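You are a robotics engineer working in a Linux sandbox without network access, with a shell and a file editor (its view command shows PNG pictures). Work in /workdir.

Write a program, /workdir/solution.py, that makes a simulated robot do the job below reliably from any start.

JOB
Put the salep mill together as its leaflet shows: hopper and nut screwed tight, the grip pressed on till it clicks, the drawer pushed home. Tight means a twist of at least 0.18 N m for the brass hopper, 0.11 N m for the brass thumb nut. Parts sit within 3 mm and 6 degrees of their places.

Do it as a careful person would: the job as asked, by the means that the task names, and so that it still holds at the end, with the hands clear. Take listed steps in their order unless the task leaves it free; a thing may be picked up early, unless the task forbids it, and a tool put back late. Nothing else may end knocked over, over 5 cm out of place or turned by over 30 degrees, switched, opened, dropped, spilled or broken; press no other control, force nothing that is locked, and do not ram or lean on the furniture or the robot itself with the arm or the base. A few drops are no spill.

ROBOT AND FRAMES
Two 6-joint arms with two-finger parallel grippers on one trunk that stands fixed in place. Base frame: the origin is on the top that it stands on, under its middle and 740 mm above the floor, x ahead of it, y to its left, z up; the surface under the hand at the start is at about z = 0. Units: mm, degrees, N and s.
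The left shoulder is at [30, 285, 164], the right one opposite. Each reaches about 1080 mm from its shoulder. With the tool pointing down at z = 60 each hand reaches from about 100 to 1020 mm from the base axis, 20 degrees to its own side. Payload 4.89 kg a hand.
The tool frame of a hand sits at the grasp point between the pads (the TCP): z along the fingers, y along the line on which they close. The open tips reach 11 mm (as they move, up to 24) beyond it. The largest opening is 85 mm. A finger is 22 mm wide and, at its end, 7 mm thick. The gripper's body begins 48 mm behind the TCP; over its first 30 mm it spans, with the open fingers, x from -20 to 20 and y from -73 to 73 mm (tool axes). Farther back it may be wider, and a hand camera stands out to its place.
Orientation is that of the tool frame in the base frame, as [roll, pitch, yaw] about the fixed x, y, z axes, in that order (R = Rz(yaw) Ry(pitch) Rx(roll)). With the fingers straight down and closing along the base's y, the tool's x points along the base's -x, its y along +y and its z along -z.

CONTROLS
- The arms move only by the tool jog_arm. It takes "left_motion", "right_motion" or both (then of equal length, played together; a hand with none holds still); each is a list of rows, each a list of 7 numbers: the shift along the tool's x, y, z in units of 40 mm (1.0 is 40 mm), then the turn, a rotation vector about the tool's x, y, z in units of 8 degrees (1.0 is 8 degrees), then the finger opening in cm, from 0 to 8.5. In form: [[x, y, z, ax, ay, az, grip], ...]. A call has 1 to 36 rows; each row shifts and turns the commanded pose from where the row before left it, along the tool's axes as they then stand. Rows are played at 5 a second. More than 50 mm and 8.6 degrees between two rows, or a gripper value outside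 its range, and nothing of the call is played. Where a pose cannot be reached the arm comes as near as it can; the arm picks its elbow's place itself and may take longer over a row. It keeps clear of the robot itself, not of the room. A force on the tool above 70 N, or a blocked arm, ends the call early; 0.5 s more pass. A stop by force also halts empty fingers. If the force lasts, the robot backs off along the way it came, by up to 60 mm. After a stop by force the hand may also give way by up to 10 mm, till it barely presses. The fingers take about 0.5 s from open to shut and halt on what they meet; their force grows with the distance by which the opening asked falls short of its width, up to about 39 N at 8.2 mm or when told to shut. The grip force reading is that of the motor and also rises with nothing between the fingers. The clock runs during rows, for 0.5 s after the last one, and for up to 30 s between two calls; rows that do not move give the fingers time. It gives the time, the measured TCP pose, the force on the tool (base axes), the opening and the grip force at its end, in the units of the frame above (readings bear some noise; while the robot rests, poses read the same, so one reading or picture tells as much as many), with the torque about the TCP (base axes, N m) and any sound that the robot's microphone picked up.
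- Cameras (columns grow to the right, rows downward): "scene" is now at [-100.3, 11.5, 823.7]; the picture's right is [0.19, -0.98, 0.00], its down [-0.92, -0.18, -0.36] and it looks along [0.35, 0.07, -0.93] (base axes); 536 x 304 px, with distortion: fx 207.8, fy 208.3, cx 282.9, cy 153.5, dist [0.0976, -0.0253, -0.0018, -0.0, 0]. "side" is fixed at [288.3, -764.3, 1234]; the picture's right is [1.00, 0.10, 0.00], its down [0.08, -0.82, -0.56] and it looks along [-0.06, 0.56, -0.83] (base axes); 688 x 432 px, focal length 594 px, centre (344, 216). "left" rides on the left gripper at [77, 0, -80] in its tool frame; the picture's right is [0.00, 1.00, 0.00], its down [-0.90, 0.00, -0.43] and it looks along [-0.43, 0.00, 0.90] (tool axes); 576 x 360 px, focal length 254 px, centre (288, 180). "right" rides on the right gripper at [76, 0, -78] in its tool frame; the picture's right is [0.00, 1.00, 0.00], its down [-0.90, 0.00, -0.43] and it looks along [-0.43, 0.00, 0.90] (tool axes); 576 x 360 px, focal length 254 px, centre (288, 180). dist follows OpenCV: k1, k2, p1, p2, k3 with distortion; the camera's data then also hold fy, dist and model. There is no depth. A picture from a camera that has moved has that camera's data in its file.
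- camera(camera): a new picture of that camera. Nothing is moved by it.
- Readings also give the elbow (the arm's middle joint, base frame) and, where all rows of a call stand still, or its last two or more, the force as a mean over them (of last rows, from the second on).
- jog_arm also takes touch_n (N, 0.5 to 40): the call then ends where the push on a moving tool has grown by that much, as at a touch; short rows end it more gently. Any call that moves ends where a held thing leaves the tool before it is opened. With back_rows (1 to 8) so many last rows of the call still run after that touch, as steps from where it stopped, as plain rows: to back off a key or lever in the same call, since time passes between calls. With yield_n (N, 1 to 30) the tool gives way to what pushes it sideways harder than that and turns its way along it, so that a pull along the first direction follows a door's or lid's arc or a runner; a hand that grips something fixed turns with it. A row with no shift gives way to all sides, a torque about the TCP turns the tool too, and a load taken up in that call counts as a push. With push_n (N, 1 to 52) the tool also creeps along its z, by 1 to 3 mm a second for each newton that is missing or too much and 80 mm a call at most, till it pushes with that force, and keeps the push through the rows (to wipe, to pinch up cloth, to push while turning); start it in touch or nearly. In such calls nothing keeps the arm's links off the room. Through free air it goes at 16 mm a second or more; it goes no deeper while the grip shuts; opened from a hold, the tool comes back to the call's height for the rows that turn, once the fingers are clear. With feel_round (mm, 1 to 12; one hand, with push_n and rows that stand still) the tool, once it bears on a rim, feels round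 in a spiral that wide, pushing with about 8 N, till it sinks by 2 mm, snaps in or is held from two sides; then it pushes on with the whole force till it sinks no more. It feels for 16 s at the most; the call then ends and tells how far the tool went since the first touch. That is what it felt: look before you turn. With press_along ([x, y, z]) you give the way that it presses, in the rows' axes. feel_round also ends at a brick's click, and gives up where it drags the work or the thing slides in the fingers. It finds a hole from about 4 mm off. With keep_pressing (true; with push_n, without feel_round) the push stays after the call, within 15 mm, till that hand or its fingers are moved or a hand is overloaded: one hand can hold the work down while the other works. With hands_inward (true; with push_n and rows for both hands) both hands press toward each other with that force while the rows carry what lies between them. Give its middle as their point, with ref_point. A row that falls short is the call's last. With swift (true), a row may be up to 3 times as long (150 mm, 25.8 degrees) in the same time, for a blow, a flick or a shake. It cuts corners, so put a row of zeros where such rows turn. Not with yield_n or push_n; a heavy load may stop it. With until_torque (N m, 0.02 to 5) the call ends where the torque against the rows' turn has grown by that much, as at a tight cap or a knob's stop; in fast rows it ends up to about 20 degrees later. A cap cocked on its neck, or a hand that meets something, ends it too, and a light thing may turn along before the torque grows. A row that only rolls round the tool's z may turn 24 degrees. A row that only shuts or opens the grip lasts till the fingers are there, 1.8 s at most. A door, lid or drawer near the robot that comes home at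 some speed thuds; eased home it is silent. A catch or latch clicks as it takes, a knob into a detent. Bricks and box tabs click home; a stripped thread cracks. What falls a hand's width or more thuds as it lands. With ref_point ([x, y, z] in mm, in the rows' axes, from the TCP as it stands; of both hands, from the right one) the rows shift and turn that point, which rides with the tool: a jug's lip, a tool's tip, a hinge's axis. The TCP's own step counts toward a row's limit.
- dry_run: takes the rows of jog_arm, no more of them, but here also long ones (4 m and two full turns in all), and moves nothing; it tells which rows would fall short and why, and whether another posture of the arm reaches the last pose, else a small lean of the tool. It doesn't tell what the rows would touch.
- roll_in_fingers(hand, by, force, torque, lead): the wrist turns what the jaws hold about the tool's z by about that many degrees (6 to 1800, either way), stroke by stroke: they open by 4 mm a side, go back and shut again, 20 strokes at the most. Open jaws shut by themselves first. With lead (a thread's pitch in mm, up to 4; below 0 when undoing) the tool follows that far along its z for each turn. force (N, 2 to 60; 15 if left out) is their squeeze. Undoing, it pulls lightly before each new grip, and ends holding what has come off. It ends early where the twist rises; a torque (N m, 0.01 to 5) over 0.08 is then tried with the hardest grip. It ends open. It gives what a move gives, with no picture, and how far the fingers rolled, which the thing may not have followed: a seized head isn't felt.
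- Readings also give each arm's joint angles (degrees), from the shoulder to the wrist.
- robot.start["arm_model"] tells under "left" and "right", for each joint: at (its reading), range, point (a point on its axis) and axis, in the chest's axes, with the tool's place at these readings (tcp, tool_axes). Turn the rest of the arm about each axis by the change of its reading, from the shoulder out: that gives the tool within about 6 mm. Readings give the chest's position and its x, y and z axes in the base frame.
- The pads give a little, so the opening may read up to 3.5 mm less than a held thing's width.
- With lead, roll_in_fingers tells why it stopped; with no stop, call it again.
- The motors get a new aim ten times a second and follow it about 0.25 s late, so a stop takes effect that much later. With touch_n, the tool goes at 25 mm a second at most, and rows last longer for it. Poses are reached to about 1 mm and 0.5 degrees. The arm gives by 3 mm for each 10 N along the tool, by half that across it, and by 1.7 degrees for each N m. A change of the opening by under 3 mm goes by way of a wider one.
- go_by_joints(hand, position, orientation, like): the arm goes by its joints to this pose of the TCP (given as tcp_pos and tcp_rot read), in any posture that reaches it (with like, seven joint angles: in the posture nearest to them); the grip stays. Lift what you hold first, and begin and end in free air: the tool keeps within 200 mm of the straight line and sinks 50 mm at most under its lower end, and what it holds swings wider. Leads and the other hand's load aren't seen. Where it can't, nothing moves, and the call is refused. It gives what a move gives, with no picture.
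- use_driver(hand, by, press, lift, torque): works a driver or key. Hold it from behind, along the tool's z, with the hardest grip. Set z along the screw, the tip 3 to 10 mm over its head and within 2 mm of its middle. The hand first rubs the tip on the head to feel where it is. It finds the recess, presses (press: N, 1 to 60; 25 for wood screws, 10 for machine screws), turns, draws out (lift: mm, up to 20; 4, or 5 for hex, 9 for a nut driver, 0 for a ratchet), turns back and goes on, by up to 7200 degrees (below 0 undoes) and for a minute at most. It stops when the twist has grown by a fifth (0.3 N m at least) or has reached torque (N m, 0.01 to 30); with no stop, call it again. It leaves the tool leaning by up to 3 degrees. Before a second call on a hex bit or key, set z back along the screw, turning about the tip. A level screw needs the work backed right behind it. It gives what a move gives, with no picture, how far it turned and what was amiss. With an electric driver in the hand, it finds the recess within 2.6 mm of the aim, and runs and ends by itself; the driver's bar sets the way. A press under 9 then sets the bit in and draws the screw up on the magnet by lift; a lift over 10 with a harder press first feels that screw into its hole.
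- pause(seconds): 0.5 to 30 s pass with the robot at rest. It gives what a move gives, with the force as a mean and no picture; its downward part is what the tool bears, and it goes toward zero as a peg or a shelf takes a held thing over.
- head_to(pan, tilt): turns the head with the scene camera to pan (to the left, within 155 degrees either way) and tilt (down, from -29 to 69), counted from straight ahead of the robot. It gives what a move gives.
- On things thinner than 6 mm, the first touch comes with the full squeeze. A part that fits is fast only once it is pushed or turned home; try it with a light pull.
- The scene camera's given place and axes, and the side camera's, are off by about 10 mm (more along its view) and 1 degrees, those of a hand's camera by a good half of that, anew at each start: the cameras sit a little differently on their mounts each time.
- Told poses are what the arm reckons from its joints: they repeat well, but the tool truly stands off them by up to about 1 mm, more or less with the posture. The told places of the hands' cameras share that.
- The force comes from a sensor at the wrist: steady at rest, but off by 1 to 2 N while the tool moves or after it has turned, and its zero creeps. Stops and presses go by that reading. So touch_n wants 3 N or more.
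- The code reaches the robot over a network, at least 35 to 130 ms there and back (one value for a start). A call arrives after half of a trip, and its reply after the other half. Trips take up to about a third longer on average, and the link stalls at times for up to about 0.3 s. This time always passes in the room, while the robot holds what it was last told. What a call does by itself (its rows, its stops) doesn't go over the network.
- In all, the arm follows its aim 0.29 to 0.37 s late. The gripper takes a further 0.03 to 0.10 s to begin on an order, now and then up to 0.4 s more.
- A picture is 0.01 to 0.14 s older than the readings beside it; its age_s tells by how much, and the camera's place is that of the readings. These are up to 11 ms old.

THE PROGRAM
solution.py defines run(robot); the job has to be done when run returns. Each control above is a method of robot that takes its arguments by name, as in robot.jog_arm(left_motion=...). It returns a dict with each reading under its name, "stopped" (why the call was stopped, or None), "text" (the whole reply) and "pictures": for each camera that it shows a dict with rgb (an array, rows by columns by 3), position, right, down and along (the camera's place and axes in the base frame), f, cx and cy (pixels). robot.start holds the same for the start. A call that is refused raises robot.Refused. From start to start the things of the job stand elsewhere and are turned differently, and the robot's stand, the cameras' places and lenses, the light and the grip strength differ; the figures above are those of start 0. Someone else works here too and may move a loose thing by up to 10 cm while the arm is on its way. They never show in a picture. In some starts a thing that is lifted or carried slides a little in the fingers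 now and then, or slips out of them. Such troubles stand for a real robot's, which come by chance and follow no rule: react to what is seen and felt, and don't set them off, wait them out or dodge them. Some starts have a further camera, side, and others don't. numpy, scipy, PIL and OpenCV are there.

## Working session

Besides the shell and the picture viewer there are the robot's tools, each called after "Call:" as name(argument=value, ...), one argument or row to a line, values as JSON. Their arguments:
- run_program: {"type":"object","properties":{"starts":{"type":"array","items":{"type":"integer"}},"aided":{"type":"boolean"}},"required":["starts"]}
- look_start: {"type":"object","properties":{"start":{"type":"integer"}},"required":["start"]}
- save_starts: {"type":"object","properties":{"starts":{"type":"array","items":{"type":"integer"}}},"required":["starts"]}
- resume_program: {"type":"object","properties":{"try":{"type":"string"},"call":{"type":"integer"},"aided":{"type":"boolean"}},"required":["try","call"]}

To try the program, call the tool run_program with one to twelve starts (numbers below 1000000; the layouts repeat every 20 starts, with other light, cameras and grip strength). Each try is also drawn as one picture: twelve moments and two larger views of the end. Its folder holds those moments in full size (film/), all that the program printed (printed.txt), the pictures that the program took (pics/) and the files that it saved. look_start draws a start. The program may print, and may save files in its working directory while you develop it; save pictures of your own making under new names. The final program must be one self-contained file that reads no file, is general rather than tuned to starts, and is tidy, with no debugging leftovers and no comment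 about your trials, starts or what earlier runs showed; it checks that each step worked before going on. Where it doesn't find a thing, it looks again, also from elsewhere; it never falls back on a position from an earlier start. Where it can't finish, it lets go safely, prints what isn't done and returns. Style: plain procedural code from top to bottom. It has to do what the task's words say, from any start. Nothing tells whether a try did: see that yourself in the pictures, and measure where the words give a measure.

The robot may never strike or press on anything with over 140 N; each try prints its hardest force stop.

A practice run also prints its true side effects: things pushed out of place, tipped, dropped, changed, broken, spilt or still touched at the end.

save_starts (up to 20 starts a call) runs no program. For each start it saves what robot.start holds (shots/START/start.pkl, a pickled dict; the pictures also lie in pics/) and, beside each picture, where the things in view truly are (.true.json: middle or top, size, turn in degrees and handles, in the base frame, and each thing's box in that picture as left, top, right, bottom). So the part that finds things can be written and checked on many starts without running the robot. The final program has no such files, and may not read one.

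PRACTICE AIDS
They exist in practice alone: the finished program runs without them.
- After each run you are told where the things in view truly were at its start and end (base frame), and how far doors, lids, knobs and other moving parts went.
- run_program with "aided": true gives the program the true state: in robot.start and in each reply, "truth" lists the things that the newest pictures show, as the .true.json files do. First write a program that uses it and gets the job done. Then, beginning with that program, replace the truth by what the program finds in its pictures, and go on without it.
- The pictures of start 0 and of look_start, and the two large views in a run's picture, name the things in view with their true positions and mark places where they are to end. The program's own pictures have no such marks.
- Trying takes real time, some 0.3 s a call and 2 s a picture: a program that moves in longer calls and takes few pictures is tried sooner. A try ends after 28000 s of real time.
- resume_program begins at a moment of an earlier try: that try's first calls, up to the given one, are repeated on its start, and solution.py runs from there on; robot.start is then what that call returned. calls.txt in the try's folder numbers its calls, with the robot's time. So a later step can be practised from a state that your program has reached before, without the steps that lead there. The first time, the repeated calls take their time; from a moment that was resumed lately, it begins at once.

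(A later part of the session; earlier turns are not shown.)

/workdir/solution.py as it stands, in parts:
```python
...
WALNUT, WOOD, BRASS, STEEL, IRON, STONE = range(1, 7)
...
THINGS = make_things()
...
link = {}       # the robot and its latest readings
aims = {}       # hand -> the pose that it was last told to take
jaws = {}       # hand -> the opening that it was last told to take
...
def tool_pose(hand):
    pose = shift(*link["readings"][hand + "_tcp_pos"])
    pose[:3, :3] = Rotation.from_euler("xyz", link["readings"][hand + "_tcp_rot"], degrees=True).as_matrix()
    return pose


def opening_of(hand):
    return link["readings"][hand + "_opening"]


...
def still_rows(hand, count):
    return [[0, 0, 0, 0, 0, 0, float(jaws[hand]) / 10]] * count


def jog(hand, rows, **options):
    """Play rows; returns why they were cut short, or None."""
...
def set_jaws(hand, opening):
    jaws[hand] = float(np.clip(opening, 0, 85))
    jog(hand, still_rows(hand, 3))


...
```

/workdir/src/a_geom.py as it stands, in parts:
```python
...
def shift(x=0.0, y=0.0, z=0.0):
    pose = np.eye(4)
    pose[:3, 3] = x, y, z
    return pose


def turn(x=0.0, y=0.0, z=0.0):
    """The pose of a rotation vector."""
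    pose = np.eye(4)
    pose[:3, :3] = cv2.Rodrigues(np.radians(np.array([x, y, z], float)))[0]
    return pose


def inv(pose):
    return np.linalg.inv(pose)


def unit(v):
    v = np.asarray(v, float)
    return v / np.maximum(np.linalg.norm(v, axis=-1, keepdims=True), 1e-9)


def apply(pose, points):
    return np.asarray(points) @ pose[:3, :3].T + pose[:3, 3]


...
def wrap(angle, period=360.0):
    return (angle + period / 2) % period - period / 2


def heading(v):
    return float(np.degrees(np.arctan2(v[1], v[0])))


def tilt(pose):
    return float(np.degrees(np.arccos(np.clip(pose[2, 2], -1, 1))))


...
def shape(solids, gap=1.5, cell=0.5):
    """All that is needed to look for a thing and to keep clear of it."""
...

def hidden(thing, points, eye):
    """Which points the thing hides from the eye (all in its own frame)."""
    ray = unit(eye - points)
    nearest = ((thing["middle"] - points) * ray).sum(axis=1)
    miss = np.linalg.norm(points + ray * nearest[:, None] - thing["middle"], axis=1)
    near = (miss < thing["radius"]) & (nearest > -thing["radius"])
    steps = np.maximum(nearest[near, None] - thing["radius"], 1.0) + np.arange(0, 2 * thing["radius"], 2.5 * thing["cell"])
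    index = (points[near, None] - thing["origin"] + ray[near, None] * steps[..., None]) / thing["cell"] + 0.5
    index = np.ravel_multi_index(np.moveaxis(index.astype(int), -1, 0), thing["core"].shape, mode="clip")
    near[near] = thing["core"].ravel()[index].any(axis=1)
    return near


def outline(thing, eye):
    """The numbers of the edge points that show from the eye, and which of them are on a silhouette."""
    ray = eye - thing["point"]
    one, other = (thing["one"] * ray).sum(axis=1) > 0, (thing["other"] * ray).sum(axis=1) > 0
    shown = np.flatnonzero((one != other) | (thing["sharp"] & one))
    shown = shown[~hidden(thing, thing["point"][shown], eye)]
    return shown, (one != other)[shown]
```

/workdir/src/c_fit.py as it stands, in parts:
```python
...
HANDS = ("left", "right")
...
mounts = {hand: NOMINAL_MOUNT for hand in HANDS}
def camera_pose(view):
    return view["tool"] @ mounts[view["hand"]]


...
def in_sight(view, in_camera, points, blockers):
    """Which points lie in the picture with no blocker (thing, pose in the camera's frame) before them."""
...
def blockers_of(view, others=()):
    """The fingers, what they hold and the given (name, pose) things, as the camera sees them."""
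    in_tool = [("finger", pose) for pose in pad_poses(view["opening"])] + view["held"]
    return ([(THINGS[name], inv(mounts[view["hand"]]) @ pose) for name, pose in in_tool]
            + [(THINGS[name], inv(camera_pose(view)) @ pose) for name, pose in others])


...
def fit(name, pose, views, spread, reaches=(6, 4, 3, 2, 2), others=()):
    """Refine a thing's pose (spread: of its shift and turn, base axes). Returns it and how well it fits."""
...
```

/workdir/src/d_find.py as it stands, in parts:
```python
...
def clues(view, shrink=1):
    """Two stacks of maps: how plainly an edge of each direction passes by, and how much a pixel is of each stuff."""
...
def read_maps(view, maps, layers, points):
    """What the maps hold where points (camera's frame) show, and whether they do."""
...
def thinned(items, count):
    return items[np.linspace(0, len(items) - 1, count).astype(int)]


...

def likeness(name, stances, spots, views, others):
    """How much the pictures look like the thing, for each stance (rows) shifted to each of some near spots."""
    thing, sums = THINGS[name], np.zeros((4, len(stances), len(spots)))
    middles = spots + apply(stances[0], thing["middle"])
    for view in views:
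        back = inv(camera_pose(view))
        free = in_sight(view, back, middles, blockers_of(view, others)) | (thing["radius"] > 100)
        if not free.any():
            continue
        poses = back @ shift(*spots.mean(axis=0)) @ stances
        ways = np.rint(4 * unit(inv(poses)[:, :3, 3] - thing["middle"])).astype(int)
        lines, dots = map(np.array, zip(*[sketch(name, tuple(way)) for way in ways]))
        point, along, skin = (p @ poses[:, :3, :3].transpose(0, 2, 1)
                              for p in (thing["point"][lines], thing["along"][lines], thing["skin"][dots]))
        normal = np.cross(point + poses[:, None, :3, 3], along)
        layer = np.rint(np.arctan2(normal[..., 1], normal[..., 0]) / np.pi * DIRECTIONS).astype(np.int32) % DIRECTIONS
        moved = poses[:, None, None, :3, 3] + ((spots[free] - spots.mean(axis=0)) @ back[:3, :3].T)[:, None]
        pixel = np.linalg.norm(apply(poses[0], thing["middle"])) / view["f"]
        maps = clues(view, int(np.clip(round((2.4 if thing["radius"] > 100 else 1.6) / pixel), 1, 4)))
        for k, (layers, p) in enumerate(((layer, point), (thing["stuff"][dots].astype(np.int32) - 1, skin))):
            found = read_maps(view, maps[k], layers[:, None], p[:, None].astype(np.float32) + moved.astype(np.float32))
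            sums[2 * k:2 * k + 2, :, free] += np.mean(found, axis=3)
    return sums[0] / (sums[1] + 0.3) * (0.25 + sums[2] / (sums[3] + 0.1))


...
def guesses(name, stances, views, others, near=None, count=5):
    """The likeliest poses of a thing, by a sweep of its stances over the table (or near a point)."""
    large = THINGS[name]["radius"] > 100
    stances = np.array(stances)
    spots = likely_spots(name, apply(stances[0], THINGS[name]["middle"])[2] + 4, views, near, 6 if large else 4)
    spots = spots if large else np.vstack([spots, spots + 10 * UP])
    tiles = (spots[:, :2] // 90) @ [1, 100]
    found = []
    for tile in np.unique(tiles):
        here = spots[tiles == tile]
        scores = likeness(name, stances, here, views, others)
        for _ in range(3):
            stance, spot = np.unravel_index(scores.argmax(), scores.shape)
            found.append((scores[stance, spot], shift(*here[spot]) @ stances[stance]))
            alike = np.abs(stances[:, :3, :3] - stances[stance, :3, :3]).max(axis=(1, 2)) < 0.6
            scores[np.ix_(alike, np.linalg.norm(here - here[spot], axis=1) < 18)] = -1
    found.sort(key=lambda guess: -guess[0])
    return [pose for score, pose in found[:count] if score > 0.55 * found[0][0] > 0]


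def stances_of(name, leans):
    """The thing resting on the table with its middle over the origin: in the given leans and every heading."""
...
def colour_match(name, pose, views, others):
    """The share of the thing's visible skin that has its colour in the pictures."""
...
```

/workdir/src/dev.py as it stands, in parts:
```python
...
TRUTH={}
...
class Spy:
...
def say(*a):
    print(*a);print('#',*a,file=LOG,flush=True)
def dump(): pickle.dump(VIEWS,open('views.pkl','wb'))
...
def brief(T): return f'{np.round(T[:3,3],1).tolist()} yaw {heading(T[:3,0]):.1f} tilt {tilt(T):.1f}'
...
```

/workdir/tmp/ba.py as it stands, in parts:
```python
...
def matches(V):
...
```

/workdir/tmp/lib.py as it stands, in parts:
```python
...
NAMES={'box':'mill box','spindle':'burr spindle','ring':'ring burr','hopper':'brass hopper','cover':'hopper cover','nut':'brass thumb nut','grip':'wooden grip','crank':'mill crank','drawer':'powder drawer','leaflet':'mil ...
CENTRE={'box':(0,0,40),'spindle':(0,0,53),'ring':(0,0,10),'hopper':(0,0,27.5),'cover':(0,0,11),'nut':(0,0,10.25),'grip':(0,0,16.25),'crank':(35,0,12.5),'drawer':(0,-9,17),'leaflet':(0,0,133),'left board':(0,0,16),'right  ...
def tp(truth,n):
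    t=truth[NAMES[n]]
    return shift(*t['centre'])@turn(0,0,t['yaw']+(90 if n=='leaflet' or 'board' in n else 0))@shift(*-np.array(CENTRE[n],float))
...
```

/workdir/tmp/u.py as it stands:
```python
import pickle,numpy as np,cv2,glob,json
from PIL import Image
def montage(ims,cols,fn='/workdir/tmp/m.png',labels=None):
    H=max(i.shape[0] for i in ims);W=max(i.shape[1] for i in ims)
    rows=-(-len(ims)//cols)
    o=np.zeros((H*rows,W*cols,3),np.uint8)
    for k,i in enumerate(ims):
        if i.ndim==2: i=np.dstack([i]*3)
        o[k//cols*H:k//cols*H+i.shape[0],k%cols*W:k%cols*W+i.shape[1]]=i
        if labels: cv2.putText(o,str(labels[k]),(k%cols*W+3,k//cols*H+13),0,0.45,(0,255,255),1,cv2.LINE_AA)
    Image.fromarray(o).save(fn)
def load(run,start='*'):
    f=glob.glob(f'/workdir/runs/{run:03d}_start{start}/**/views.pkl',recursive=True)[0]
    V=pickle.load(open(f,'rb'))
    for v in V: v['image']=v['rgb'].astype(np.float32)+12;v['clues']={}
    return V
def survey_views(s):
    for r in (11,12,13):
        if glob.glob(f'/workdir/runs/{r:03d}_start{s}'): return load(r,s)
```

```bash
cd /workdir && python3 tmp/cal.py 20 | sed 's/\[[^]]*\] |/|/; s/\[[^]]*\]$//' ; cat > tmp/front.py <<'E'
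exec(open('/workdir/tmp/lib.py').read())
M=pickle.load(open('/workdir/tmp/mounts.pkl','rb'))
floor=np.mgrid[-24:25:8,-47:-34:4,23:24].reshape(3,-1).T.astype(float)
for s in range(20):
    V=survey_views(s)[:16];mounts.update(M[s]);B=tp(V[-1]['truth'],'box');line=''
    for a in (0,90,180,270):
        S=np.zeros(3)
        for v in V[1:8]+V[9:]:
            C=inv(camera_pose(v))@B@turn(0,0,a);p=floor[~hidden(THINGS['box'],floor,inv(C)[:3,3])]
            w,n=read_maps(v,clues(v)[1],WALNUT-1,apply(C,p));q=np.maximum(*[read_maps(v,clues(v)[1],m-1,apply(C,p))[0] for m in (PALE,STEEL)])
            S+=w.sum(),q.sum(),n.sum()
        line+=f' | {S[2]:3.0f} w{S[0]/(S[2]+5):.2f} p{S[1]/(S[2]+5):.2f}'
    print(s,line)
E
python3 tmp/front.py
```

```text
0 0.58/0.10 [-2.  3.] 0.37 0.75 [-0.4 -0.5] | 0 0.57/0.00 [13. -5.] 0.43 0.65 [-0.6 -0.4] 
1 0.55/0.00 [-1. -2.] 0.35 0.63 [-0.2 -0.3] | 1 0.51/0.22 [1. 4.] 0.43 0.70 [-1.  -0.4] 
2 0.61/0.10 [ 5. -6.] 0.51 0.68 [ 0. -0.] | 2 0.54/0.14 [ 2. -6.] 0.26 0.65 [0.6 0.1] 
3 0.62/0.00 [3. 2.] 0.48 0.69 [-0.3  0.5] | 3 0.51/0.00 [0. 4.] 0.44 0.59 [ 0.4 -0.2] 
4 0.60/0.10 [ 0. -4.] 0.45 0.70 [-0.2  0.4] | 4 0.51/0.17 [ 7. -5.] 0.40 0.68 [0.2 0.3] 
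5 0.47/0.00 [ 3. -0.] 0.41 0.57 [-0.1 -0.3] | 5 0.54/0.13 [ 6. -9.] 0.46 0.68 [ 0.6 -0.2] 
6 0.55/0.00 [-12.   4.] 0.41 0.59 [-0.2  0. ] | 6 0.62/0.20 [-9. -8.] 0.53 0.68 [-0.2  0.1] 
7 0.56/0.00 [-12.  -4.] 0.42 0.64 [ 0.3 -0.5] | 7 0.47/0.08 [-5. -1.] 0.42 0.57 [-0.4 -0.9] 
8 0.55/0.00 [-2. -2.] 0.24 0.72 [-0.1 -0.1] | 8 0.50/0.04 [-1. -6.] 0.51 0.76 [-0.1  0.1] 
9 0.46/0.08 [2. 1.] 0.36 0.51 [-0.2 -0.9] | 9 0.64/0.12 [-4. -5.] 0.44 0.67 [ 0.1 -0.9] 
10 0.53/0.00 [-7.  4.] 0.39 0.61 [-0.7  0. ] | 10 0.41/0.05 [4. 3.] 0.42 0.53 [-0.8  0.1] 
11 0.45/0.00 [-4. -3.] 0.40 0.53 [-0.  -0.2] | 11 0.58/0.20 [-1. -3.] 0.51 0.65 [-0.1 -0.1] 
12 0.46/0.00 [-6.  2.] 0.42 0.58 [-0.6 -0.3] | 12 0.65/0.00 [-11.  -8.] 0.49 0.71 [-0.3 -0.4] 
13 0.52/0.10 [-6. -7.] 0.48 0.66 [-0.5 -0. ] | 13 0.53/0.18 [ 5. -1.] 0.50 0.66 [-0.1  0.1] 
14 0.60/0.00 [ 3. -8.] 0.19 0.66 [0.2 0. ] | 14 0.41/0.14 [3. 8.] 0.17 0.61 [0.4 0.2] 
15 0.48/0.11 [ 2. -3.] 0.39 0.59 [-1.2 -0.7] | 15 0.49/0.14 [ 1. -3.] 0.39 0.58 [-0.6 -0. ] 
16 0.50/0.07 [1. 2.] 0.18 0.53 [ 0.2 -0.2] | 16 0.57/0.33 [2. 3.] 0.45 0.69 [ 0.3 -0.2] 
17 0.45/0.22 [  1. -11.] 0.43 0.65 [-0.3  0.3] | 17 0.47/0.00 [-1.  1.] 0.37 0.54 [-0.3 -0.1] 
18 0.63/0.00 [-1. -4.] 0.41 0.70 [-0.  0.] | 18 0.62/0.08 [-1. -2.] 0.46 0.68 [-0.2 -0.1] 
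19 0.56/0.00 [ 1. -0.] 0.30 0.61 [0.2 0.3] | 19 0.57/0.00 [2. 0.] 0.51 0.69 [0.4 0.4] 
0  |  34 w0.02 p0.83 |  59 w0.88 p0.13 |  33 w0.70 p0.32 |  69 w0.80 p0.21
1  |   0 w0.00 p0.00 |  61 w0.74 p0.32 |  86 w0.94 p0.05 |  39 w0.88 p0.02
2  |  30 w0.06 p0.81 |  41 w0.80 p0.15 |  69 w0.88 p0.12 |  32 w0.82 p0.11
3  |  59 w0.30 p0.22 |  20 w0.56 p0.35 |  70 w0.88 p0.11 |  33 w0.76 p0.27
4  |  53 w0.12 p0.44 |  28 w0.83 p0.04 |   1 w0.17 p0.00 |  72 w0.85 p0.16
5  |  56 w0.01 p0.79 |  82 w0.88 p0.11 |  25 w0.49 p0.55 |  63 w0.77 p0.24
6  |   0 w0.00 p0.00 |  70 w0.92 p0.07 |  30 w0.77 p0.22 |  61 w0.83 p0.14
7  |  69 w0.04 p0.79 |  87 w0.85 p0.14 |   7 w0.39 p0.34 |  56 w0.73 p0.23
8  |  66 w0.04 p0.81 |  66 w0.86 p0.12 |  20 w0.80 p0.09 |  30 w0.82 p0.02
9  |  63 w0.10 p0.57 |  26 w0.76 p0.15 |  43 w0.79 p0.15 |   2 w0.29 p0.00
10  |  77 w0.07 p0.78 |  82 w0.81 p0.20 |   7 w0.30 p0.36 |  57 w0.76 p0.16
11  |  42 w0.14 p0.75 |  60 w0.84 p0.14 |  36 w0.78 p0.33 |  60 w0.77 p0.22
12  |  42 w0.12 p0.74 |  53 w0.84 p0.13 |  30 w0.74 p0.39 |  57 w0.76 p0.24
13  |  55 w0.12 p0.34 |  62 w0.85 p0.16 |   0 w0.00 p0.00 |  42 w0.79 p0.11
14  |  74 w0.01 p0.90 |  61 w0.79 p0.18 |  14 w0.71 p0.16 |  61 w0.89 p0.08
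15  |   0 w0.00 p0.00 |  74 w0.86 p0.19 |  27 w0.80 p0.16 |  65 w0.76 p0.18
16  |  71 w0.06 p0.67 |  29 w0.67 p0.36 |  53 w0.88 p0.10 |  11 w0.37 p0.37
17  |  49 w0.01 p0.74 |  42 w0.89 p0.05 |  55 w0.83 p0.22 |  66 w0.85 p0.19
18  |  74 w0.02 p0.80 |  84 w0.93 p0.06 |   7 w0.46 p0.30 |  63 w0.71 p0.20
19  |  34 w0.13 p0.69 |  29 w0.81 p0.10 |  67 w0.82 p0.19 |  39 w0.77 p0.27
```

```bash
cd /workdir && cat >> src/d_find.py <<'E'


# ---------------------------------------------------------------- where things are

world = {}      # name -> pose of each thing that is in no hand
BOARDS = ("left board", "right board")
UPRIGHT, OVERTURNED = [(0, 0, 0)], [(0, 90, 0), (180, 0, 0)]
FALLEN = dict(drawer=OVERTURNED + [(-90, 0, 0)], spindle=[(0, 96.5, 0)], ring=[(90, 0, 0), (180, 0, 0)],
              hopper=OVERTURNED, cover=[(180, 0, 0), (0, 148, 0)], crank=[(100, 0, 0), (-100, 0, 0)],
              nut=[(0, 90, 0), (0, 141, 0)], grip=[(0, 90, 0)])
FLAT, LEANING = [4, 4, 0.05, 0.05, 0.05, 8], [4, 4, 4, 8, 8, 8]


def around(*but):
    return [(name, pose) for name, pose in world.items() if name not in but]


def ground(points):
    """The height of the table or of a board under each point."""
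    on_board = [(np.abs(apply(inv(world[name]), points)[..., :2]) < [135, 100]).all(axis=-1) for name in BOARDS if name in world]
    return 10.0 * np.any(on_board + [np.zeros(np.shape(points)[:-1], bool)], axis=0)


def overlaps(name, pose, others):
    """Whether the thing would stand within one of the others."""
    points = apply(pose, thinned(THINGS[name]["skin"], 80))
    for other, place in others:
        if other in PARTS + ("box",):
            local = apply(inv(place), points) - THINGS[other]["middle"]
            half = np.ptp(THINGS[other]["skin"], axis=0) / 2
            within = (np.abs(local) < half).all(axis=1) & ((other not in ROUND) | (np.hypot(*local.T[:2]) < half[1]))
            if within.mean() > 0.15:
                return True
    return "leaflet" in dict(others) and (np.abs(apply(inv(world["leaflet"]), points)[:, :2]) < [90, 205]).all(axis=1).any()


def settle_guess(name, guess, views, others):
    """Fit a guess both as resting flat and, where it lies across a board's edge, as leaning."""
    thing = THINGS[name]
    distance = min(np.linalg.norm(camera_pose(view)[:3, 3] - apply(guess, thing["middle"])) for view in views)
    reaches = (8, 6, 4, 3, 2, 2) if distance < 260 or thing["radius"] > 100 else (5, 4, 3, 2, 2)
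    if name not in PARTS:
        return fit(name, guess, views, FLAT, reaches, others)
    points = apply(guess, thing["point"])
    flat = shift(z=ground(points.mean(axis=0)) - points[:, 2].min()) @ guess
    pose, score = fit(name, flat, views, FLAT, reaches, others)
    if np.ptp(ground(1.25 * points - 0.25 * points.mean(axis=0))) > 0 or tilt(guess) > 1:
        leaning, better = fit(name, fit(name, guess, views, LEANING, reaches, others)[0], views, LEANING, reaches[1:], others)
        if better > score + 0.03:
            return leaning, better
    return pose, score


def locate(name, views, near=None):
    """Search the pictures for a thing. Returns its likeliest pose and how well that matches."""
    best, others = (None, 0.0), around(name)
    for leans in [UPRIGHT] + [[lean] for lean in FALLEN.get(name, [])]:
        if best[1] > 0.42:
            near = apply(best[0], THINGS[name]["middle"]), 20
        for guess in guesses(name, stances_of(name, leans), views, others, near):
            if not overlaps(name, guess, others):
                pose, score = settle_guess(name, guess, views, others)
                score *= 0.6 + 0.4 * min(1.0, colour_match(name, pose, views, others) / 0.55)
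                if score > best[1] + 0.02 * (leans != UPRIGHT):
                    best = pose, score
    return best
E
cat > tmp/det.py <<'E'
exec(open('/workdir/tmp/lib.py').read())
import time
M=pickle.load(open('/workdir/tmp/mounts.pkl','rb'))
for s in map(int,sys.argv[1:]):
    V=survey_views(s)[:16];V=V[1:8]+V[9:];mounts.update(M[s]);T=V[-1]['truth'];world.clear();world['box']=tp(T,'box');line='';t=time.time()
    for n in ('leaflet',)+BOARDS+('hopper','cover','drawer','crank','ring','grip','nut','spindle'):
        near={'left board':(np.array([330,300]),250),'right board':(np.array([330,-250]),250),'leaflet':(np.array([600,0]),180)}.get(n)
        P,sc=locate(n,V,near)
        if P is None: line+=f' {n} NONE';continue
        world[n]=P;tr=T[NAMES[n]];e=np.linalg.norm(apply(P,CENTRE[n])-tr['centre'])
        dy=wrap(heading((inv(tp(T,n))@P)[:3,0]),180 if n=='ring' else 360) if n not in ROUND else 0
        line+=f" {n[:4]} {sc*100:.0f}"+(f"(!{e:.0f}mm y{dy:.0f} t{tilt(P):.0f}/{tr['tilt']})" if e>2.5 or abs(dy)>3 or abs(tilt(P)-tr['tilt'])>4 else '')
    print(s,line,f'{time.time()-t:.0f}s',flush=True)
    pickle.dump(dict(world),open(f'/workdir/tmp/world{s}.pkl','wb'))
E
export OMP_NUM_THREADS=1 OPENBLAS_NUM_THREADS=1; (python3 tmp/det.py 0 6 & python3 -m cProfile -s cumtime tmp/det.py 12 13 | head -28 | cut -c1-200; wait)
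```

```text
0  leaf 42(!5mm y-0 t0/0) left 65 righ 72 hopp 66 cove 74 draw 68 cran 64 ring 62 grip 77 nut 68 spin 66 74s
6  leaf 38(!5mm y1 t0/0) left 63 righ 68 hopp 61 cove 75 draw 71(!1mm y180 t180/0) cran 66 ring 47(!222mm y0 t90/24) grip 77 nut 63 spin 53 115s
12  leaf 38(!6mm y0 t0/0) left 65 righ 67 hopp 67 cove 79 draw 67 cran 67 ring 58 grip 75 nut 73 spin 60 117s
13  leaf 36(!8mm y2 t0/0) left 64 righ 65 hopp 69 cove 73 draw 75 cran 67 ring 63 grip 77 nut 71 spin 63 103s
         33452599 function calls (33436082 primitive calls) in 222.893 seconds

   Ordered by: cumulative time

   ncalls  tottime  percall  cumtime  percall filename:lineno(function)
    409/1    0.006    0.000  222.894  222.894 {built-in method builtins.exec}
        1    0.002    0.002  222.894  222.894 det.py:1(<module>)
       22    0.005    0.000  220.626   10.028 d_find.py:201(locate)
       52    0.258    0.005  139.809    2.689 d_find.py:103(guesses)
      946   31.219    0.033  134.433    0.142 d_find.py:66(likeness)
      141    0.043    0.000   77.644    0.551 d_find.py:184(settle_guess)
      347    0.016    0.000   77.490    0.223 c_fit.py:100(fit)
      347    2.707    0.008   76.355    0.220 c_fit.py:63(align)
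   248640   45.280    0.000   61.456    0.000 a_geom.py:150(hidden)
    15682   39.800    0.003   60.520    0.004 d_find.py:43(read_maps)
    24962    2.985    0.000   50.736    0.002 c_fit.py:25(in_sight)
    11354    0.855    0.000   22.673    0.002 a_geom.py:163(outline)
    16050    4.906    0.000   20.466    0.001 c_fit.py:48(nearest_edges)
    47046   14.637    0.000   15.978    0.000 d_find.py:46(<genexpr>)
  1306891   14.280    0.000   14.280    0.000 {method 'reduce' of 'numpy.ufunc' objects}
    16050    0.374    0.000    9.916    0.001 {built-in method builtins.sum}
    64200    2.032    0.000    9.541    0.000 c_fit.py:53(<genexpr>)
   889751    8.842    0.000    8.842    0.000 {method 'astype' of 'numpy.ndarray' objects}
   467364    0.537    0.000    8.688    0.000 a_geom.py:27(inv)
   467364    3.791    0.000    8.074    0.000 _linalg.py:557(inv)
    58994    0.883    0.000    8.028    0.000 _methods.py:117(_mean)
```

```bash
cd /workdir && python3 - <<'E'
s=open('src/a_geom.py').read()
a=s.index('def hidden');b=s.index('def outline')
s=s[:a]+'''def hidden(thing, points, eye):
    """Which points the thing hides from the eye (all in its own frame)."""
    start, ray = (points - thing["origin"]) / thing["cell"] + 0.5, unit(eye - points) + 1e-9
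    one, other = -start / ray, (thing["core"].shape - start) / ray
    enter, leave = np.maximum(np.minimum(one, other).max(axis=1), 1 / min(thing["cell"], 1)), np.maximum(one, other).min(axis=1)
    near = leave > enter
    if near.any():
        steps = np.minimum(enter[near, None] + np.arange(0, (leave - enter).max(), 2.5), leave[near, None])
        index = [(start[near, k, None] + ray[near, k, None] * steps).astype(np.int32) for k in range(3)]
        near[near] = thing["core"].ravel()[np.ravel_multi_index(index, thing["core"].shape, mode="clip")].any(axis=1)
    return near


'''+s[b:]
open('src/a_geom.py','w').write(s)
s=open('src/d_find.py').read()
s=s.replace('''def likeness(name, stances, spots, views, others):''','''def best_views(views, points, others, count=4):
    """The views that show most of some points, and from nearest by."""
    worth = [in_sight(view, inv(camera_pose(view)), points, blockers_of(view, others)).mean()
             / (300 + np.linalg.norm(camera_pose(view)[:3, 3] - points[0])) for view in views]
    return [views[k] for k in np.argsort(worth)[::-1][:count] if worth[k] > 0]


def likeness(name, stances, spots, views, others):''')
s=s.replace('''    for view in views:
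        back = inv(camera_pose(view))
        free =''','''    for view in best_views(views, thinned(spots, 20) + apply(stances[0], thinned(thing["skin"], 20)), others):
        back = inv(camera_pose(view))
        free =''')
s=s.replace("if score > 0.55 * found","if score > 0.7 * found")
a=s.index('def locate')
s=s[:a]+'''def locate(name, views, near=None, fallen=True):
    """Search the pictures for a thing. Returns its likeliest pose and how well that matches."""
    best, others = (None, 0.0), around(name)
    for lean in UPRIGHT + FALLEN.get(name, []) * fallen:
        if best[1] > SURE:
            break
        for guess in guesses(name, stances_of(name, [lean]), views, others, near):
            near_views = best_views(views, apply(guess, thinned(THINGS[name]["skin"], 30)), others)
            if near_views and not overlaps(name, guess, others):
                pose, score = settle_guess(name, guess, near_views, others)
                score *= 0.6 + 0.4 * min(1.0, colour_match(name, pose, near_views, others) / 0.55)
                if score > best[1] + 0.03 * any(lean):
                    best = pose, score
    return best
'''
s=s.replace("FLAT, LEANING =","SURE = 0.52     # a match this good ends a search\nFLAT, LEANING =")
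open('src/d_find.py','w').write(s)
E
sed -i "s/'crank','ring','grip','nut','spindle'/'crank','grip','nut','spindle','ring'/" tmp/det.py
export OMP_NUM_THREADS=1 OPENBLAS_NUM_THREADS=1; (python3 tmp/det.py 0 1 2 3 4 5 6 7 8 9 >tmp/o1 & python3 tmp/det.py 10 11 12 13 14 15 16 17 18 19 > tmp/o2; wait; cat tmp/o1 tmp/o2)
```

```text
0  leaf 44(!5mm y-0 t0/0) left 65 righ 77 hopp 72 cove 73 draw 75 cran 63 grip 78 nut 73 spin 66 ring 60 28s
1  leaf 46(!6mm y0 t0/0) left 61 righ 73 hopp 67 cove 63 draw 62 cran 62 grip 67 nut 67 spin 58 ring 55 24s
2  leaf 42(!7mm y0 t0/0) left 69 righ 71 hopp 73 cove 81 draw 72 cran 59 grip 64 nut 75 spin 70 ring 72 22s
3  leaf 40(!4mm y1 t0/0) left 68 righ 74 hopp 58 cove 68 draw 71(!18mm y-180 t1/0) cran 63 grip 61 nut 59 spin 44(!207mm y0 t0/103) ring 54 38s
4  leaf 46(!4mm y-0 t0/0) left 68 righ 74 hopp 68 cove 73 draw 73 cran 68 grip 80 nut 70 spin 72 ring 58 24s
5  leaf 36(!6mm y-0 t0/0) left 57 righ 64 hopp 53 cove 73 draw 56 cran 52 grip 76 nut 44(!2mm y0 t156/0) spin 52 ring 57 40s
6  leaf 44(!5mm y1 t0/0) left 64 righ 76 hopp 66 cove 76 draw 65 cran 70 grip 85 nut 63 spin 52 ring 47(!222mm y0 t90/24) 51s
7  leaf 40(!6mm y0 t0/0) left 61 righ 76 hopp 68 cove 54 draw 70 cran 53 grip 55 nut 53 spin 57 ring 67 20s
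8  leaf 43(!6mm y1 t0/0) left 72 righ 78 hopp 78 cove 78 draw 74 cran 71 grip 83 nut 79 spin 70 ring 74 22s
9  leaf 42(!7mm y0 t0/0) left 59 righ 80 hopp 66 cove 81 draw 53(!1mm y-180 t170/13) cran 69 grip 77 nut 66 spin 53 ring 51 55s
10  leaf 39(!6mm y0 t0/0) left 55 righ 67 hopp 67 cove 72 draw 68 cran 54 grip 64 nut 57 spin 62 ring 53 28s
11  leaf 39(!5mm y0 t0/0) left 61 righ 77 hopp 56 cove 68 draw 53 cran 61 grip 69 nut 76 spin 52 ring 50 38s
12  leaf 41(!5mm y1 t0/0) left 63 righ 76 hopp 67 cove 79 draw 68 cran 70 grip 67 nut 77 spin 64 ring 54 44s
13  leaf 44(!4mm y-0 t0/0) left 70 righ 70 hopp 69 cove 79 draw 78 cran 69 grip 77 nut 71 spin 58 ring 64 26s
14  leaf 34(!6mm y1 t0/0) left 70 righ 68 hopp 63 cove 65 draw 68 cran 62 grip 54 nut 65 spin 66 ring 58 24s
15  leaf 44(!6mm y-0 t0/0) left 58 righ 75 hopp 41(!3mm y0 t7/13) cove 66 draw 55 cran 53 grip 58 nut 68 spin 57 ring 54(!471mm y0 t90/0) 40s
16  leaf 39(!6mm y-0 t0/0) left 56 righ 76 hopp 61 cove 72 draw 60 cran 60 grip 72 nut 72 spin 61 ring 60 20s
17  leaf 34(!7mm y-0 t0/0) left 66 righ 70 hopp 73 cove 73 draw 68 cran 62 grip 70 nut 69(!1mm y0 t4/0) spin 71 ring 63 17s
18  leaf 43(!7mm y-0 t0/0) left 62 righ 74 hopp 74 cove 75 draw 72 cran 63 grip 80 nut 68 spin 71 ring 74 20s
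19  leaf 42(!7mm y-0 t0/0) left 62 righ 79 hopp 56 cove 77 draw 69 cran 70 grip 80 nut 66 spin 68 ring 57 21s
```

```bash
cd /workdir && cat > src/test7.py <<'E'
def tz(h): return link['readings'][h+'_wrist_torque'][2]
def rel():
    link['robot'].camera(camera='right');return f"nut-spindle {wrap(TRUTH[NAMES['nut']]['yaw']-TRUTH[NAMES['spindle']]['yaw'])} crank {TRUTH[NAMES['crank']]['yaw']} tilt {TRUTH[NAMES['crank']]['tilt']} z {TRUTH[NAMES['nut']]['foot_top_z']} box {TRUTH[NAMES['box']]['yaw']}"
def roll(h,**kw):
    r=link['readings']=link['robot'].roll_in_fingers(hand=h,**kw);aims[h]=tool_pose(h);jaws[h]=opening_of(h)
    say('roll',kw,r['time_s'],r.get('fingers rolled'),r['stopped'],brief(tool_pose(h)),tz(h),rel())
def curve(h,limit,step,n):
    t0=tz(h);set_jaws(h,0);L=[]
    for i in range(n):
        jog(h,[[0,0,0,0,0,step/8,0]]+still_rows(h,2));L.append(round(tz(h)-t0,2))
        if 'heard' in link['readings']['text']: L.append([l for l in link['readings']['text'].split('\n') if 'heard' in l])
        if abs(tz(h)-t0)>limit: break
    t1=tz(h);set_jaws(h,36);say('curve',L,'drop on opening',round(t1-tz(h),2),rel())
def run(robot):
    link.update(robot=Spy(robot),readings=robot.start)
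    for h in HANDS: aims[h]=tool_pose(h);jaws[h]=min(85,opening_of(h))
    try:
        h='left';set_jaws('right',26);say(rel())
        jog(h,[[0,0,0,0,0,-3,3.6]]*6)
        roll(h,by=720,force=10,torque=0.17,lead=1)
        jog(h,[[0,0,0,0,0,-3,3.6]]*2+[[0,0,0,0,0,0,3.6]]*3)
        curve(h,.16,1,16)
        roll(h,by=720,force=10,torque=0.22,lead=1)
        jog(h,[[0,0,0,0,0,-3,3.6]]*2+[[0,0,0,0,0,0,3.6]]*3)
        curve(h,.25,1,16);curve(h,.7,2,16)
    finally: dump()
E
cat src/a_geom.py src/b_models.py src/c_fit.py src/old_motion.py src/dev.py src/test7.py > solution.py; grep -h "^#" runs/008_start17/log.txt | head -14 | cut -c1-250
```

```text
# roll {'by': 1080, 'force': 10, 'torque': 0.07, 'lead': 2} 226.0 686.0 the twist at the wrist rose to the torque asked for ['stopped: the twist at the wrist rose to the torque asked for'] [304.1, -7.1, 119.9] yaw 47.9 tilt 179.5 -0.15
# true hopper [304.0, -7.0, 98.0] yaw -42.0 tilt 0 z [70.0, 125.0] true box [304.0, -7.0, 40.0] yaw -135.0 tilt 0 z [0.0, 80.0]
# open -0.15
# shut -0.19 [-0.3 -9.  -3.1]
# 0 46.5 0.06 -44.0 -135.0
# 1 44.6 0.08 -45.0 -135.0
# 2 42.5 0.12 -47.0 -136.0
# open -0.16
# true hopper [303.0, -7.0, 98.0] yaw -47.0 tilt 0 z [70.0, 125.0] true box [303.0, -7.0, 40.0] yaw -136.0 tilt 0 z [0.0, 80.0]
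# cover [400.9, -170.0, 9.9] yaw -172.1 tilt 0.0 0.710366506737809 true cover [401.0, -170.0, 21.0] yaw -172.0 tilt 0 z [10.0, 32.0]
# held 18.5 [-0.2, 0.4, -0.1] yaw -0.1 tilt 0.1 0.6805988205489757
# box [303.1, -6.9, -0.5] yaw -135.8 tilt 0.0 0.6502952313671887 true box [303.0, -7.0, 40.0] yaw -136.0 tilt 0 z [0.0, 80.0]
# above [-0.2, 0.2, 168.7] yaw -40.4 tilt 0.0 F [ 0.2  1.5 -0.9]
# down [-0.1, 0.1, 118.9] yaw -40.4 tilt 0.1 F [ 0.1 -0.5  0.2] stopped in row 35 (right hand): the force on the tool changed by as much as was asked; the commanded pose now lies on the row's line, as far along as the tool got
```

Call:
resume_program(
  try="010_start17",
  call=232,
  aided=true,
)

```text
start 17: the program ran to its end; ended at 682 s after 55 calls; force stops 0; side effects: none; picture: runs/014_start17/film.png
truly, at the start (base frame, mm): mill box middle [305.0, -9.0, 40.0], turned -132.0 degrees; powder drawer middle [446.0, 220.0, 27.0], turned 23.0 degrees; burr spindle middle [486.0, 338.0, 53.0], turned -169.0 degrees; ring burr middle [546.0, 247.0, 10.0], turned 97.0 degrees; hopper cover middle [401.0, -170.0, 21.0], turned -172.0 degrees; mill crank middle [495.0, -334.0, 13.0], turned -173.0 degrees; brass hopper middle [246.0, 143.0, 38.0], turned -28.0 degrees; brass thumb nut middle [255.0, -256.0, 20.0], turned -108.0 degrees; wooden grip middle [392.0, -276.0, 26.0], turned -54.0 degrees; mill leaflet middle [620.0, -7.0, 133.0], turned -90.0 degrees; crank board middle [378.0, -222.0, 16.0], turned -90.0 degrees; burr board middle [378.0, 208.0, 16.0], turned -90.0 degrees
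truly, at the end (base frame, mm): mill box middle [304.0, -7.0, 40.0], turned -136.0 degrees; powder drawer middle [294.0, 4.0, 39.0], turned -136.0 degrees; burr spindle middle [304.0, -8.0, 112.0], turned 145.0 degrees; hopper cover middle [305.0, -8.0, 130.0], turned 163.0 degrees; mill crank middle [306.0, -44.0, 155.0], turned -87.0 degrees; brass hopper middle [304.0, -7.0, 98.0], turned -47.0 degrees; brass thumb nut middle [304.0, -9.0, 163.0], turned -10.0 degrees; wooden grip middle [392.0, -276.0, 26.0], turned -54.0 degrees; crank board middle [378.0, -222.0, 16.0], turned -90.0 degrees; burr board middle [378.0, 208.0, 16.0], turned -90.0 degrees; mill leaflet middle [626.0, -9.0, 133.0], turned -91.0 degrees
nut-spindle -70.0 crank -83.0 tilt 1 z [152.0, 173.0] box -136.0
roll {'by': 720, 'force': 10, 'torque': 0.17, 'lead': 1} 605.5 37.0 the twist at the wrist rose to the torque asked for [304.1, -9.5, 181.6] yaw 156.4 tilt 178.9 0.08 nut-spindle -112.0 crank -84.0 tilt 2 z [152.0, 174.0] box -136.0
curve [0.01, 0.0, 0.09, 0.13, 0.16] drop on opening 0.16 nut-spindle -114.0 crank -87.0 tilt 1 z [152.0, 174.0] box -136.0
roll {'by': 720, 'force': 10, 'torque': 0.22, 'lead': 1} 630.6 29.0 the twist at the wrist rose to the torque asked for [303.5, -8.9, 181.7] yaw 163.9 tilt 178.8 0.09 nut-spindle -132.0 crank -86.0 tilt 2 z [152.0, 174.0] box -136.0
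curve [0.1, 0.16, 0.13, 0.13, 0.13, 0.15, 0.17, 0.17, 0.16, 0.13, 0.14, 0.12, 0.16, 0.23, 0.2, 0.2] drop on opening 0.26 nut-spindle -143.0 crank -87.0 tilt 2 z [152.0, 173.0] box -136.0
curve [0.23, 0.18, 0.14, 0.1, 0.08, 0.06, 0.13, 0.19, 0.26, 0.33, 0.24, 0.22, 0.2, 0.19, 0.2, 0.18] drop on opening 0.19 nut-spindle -155.0 crank -87.0 tilt 2 z [152.0, 174.0] box -136.0
```

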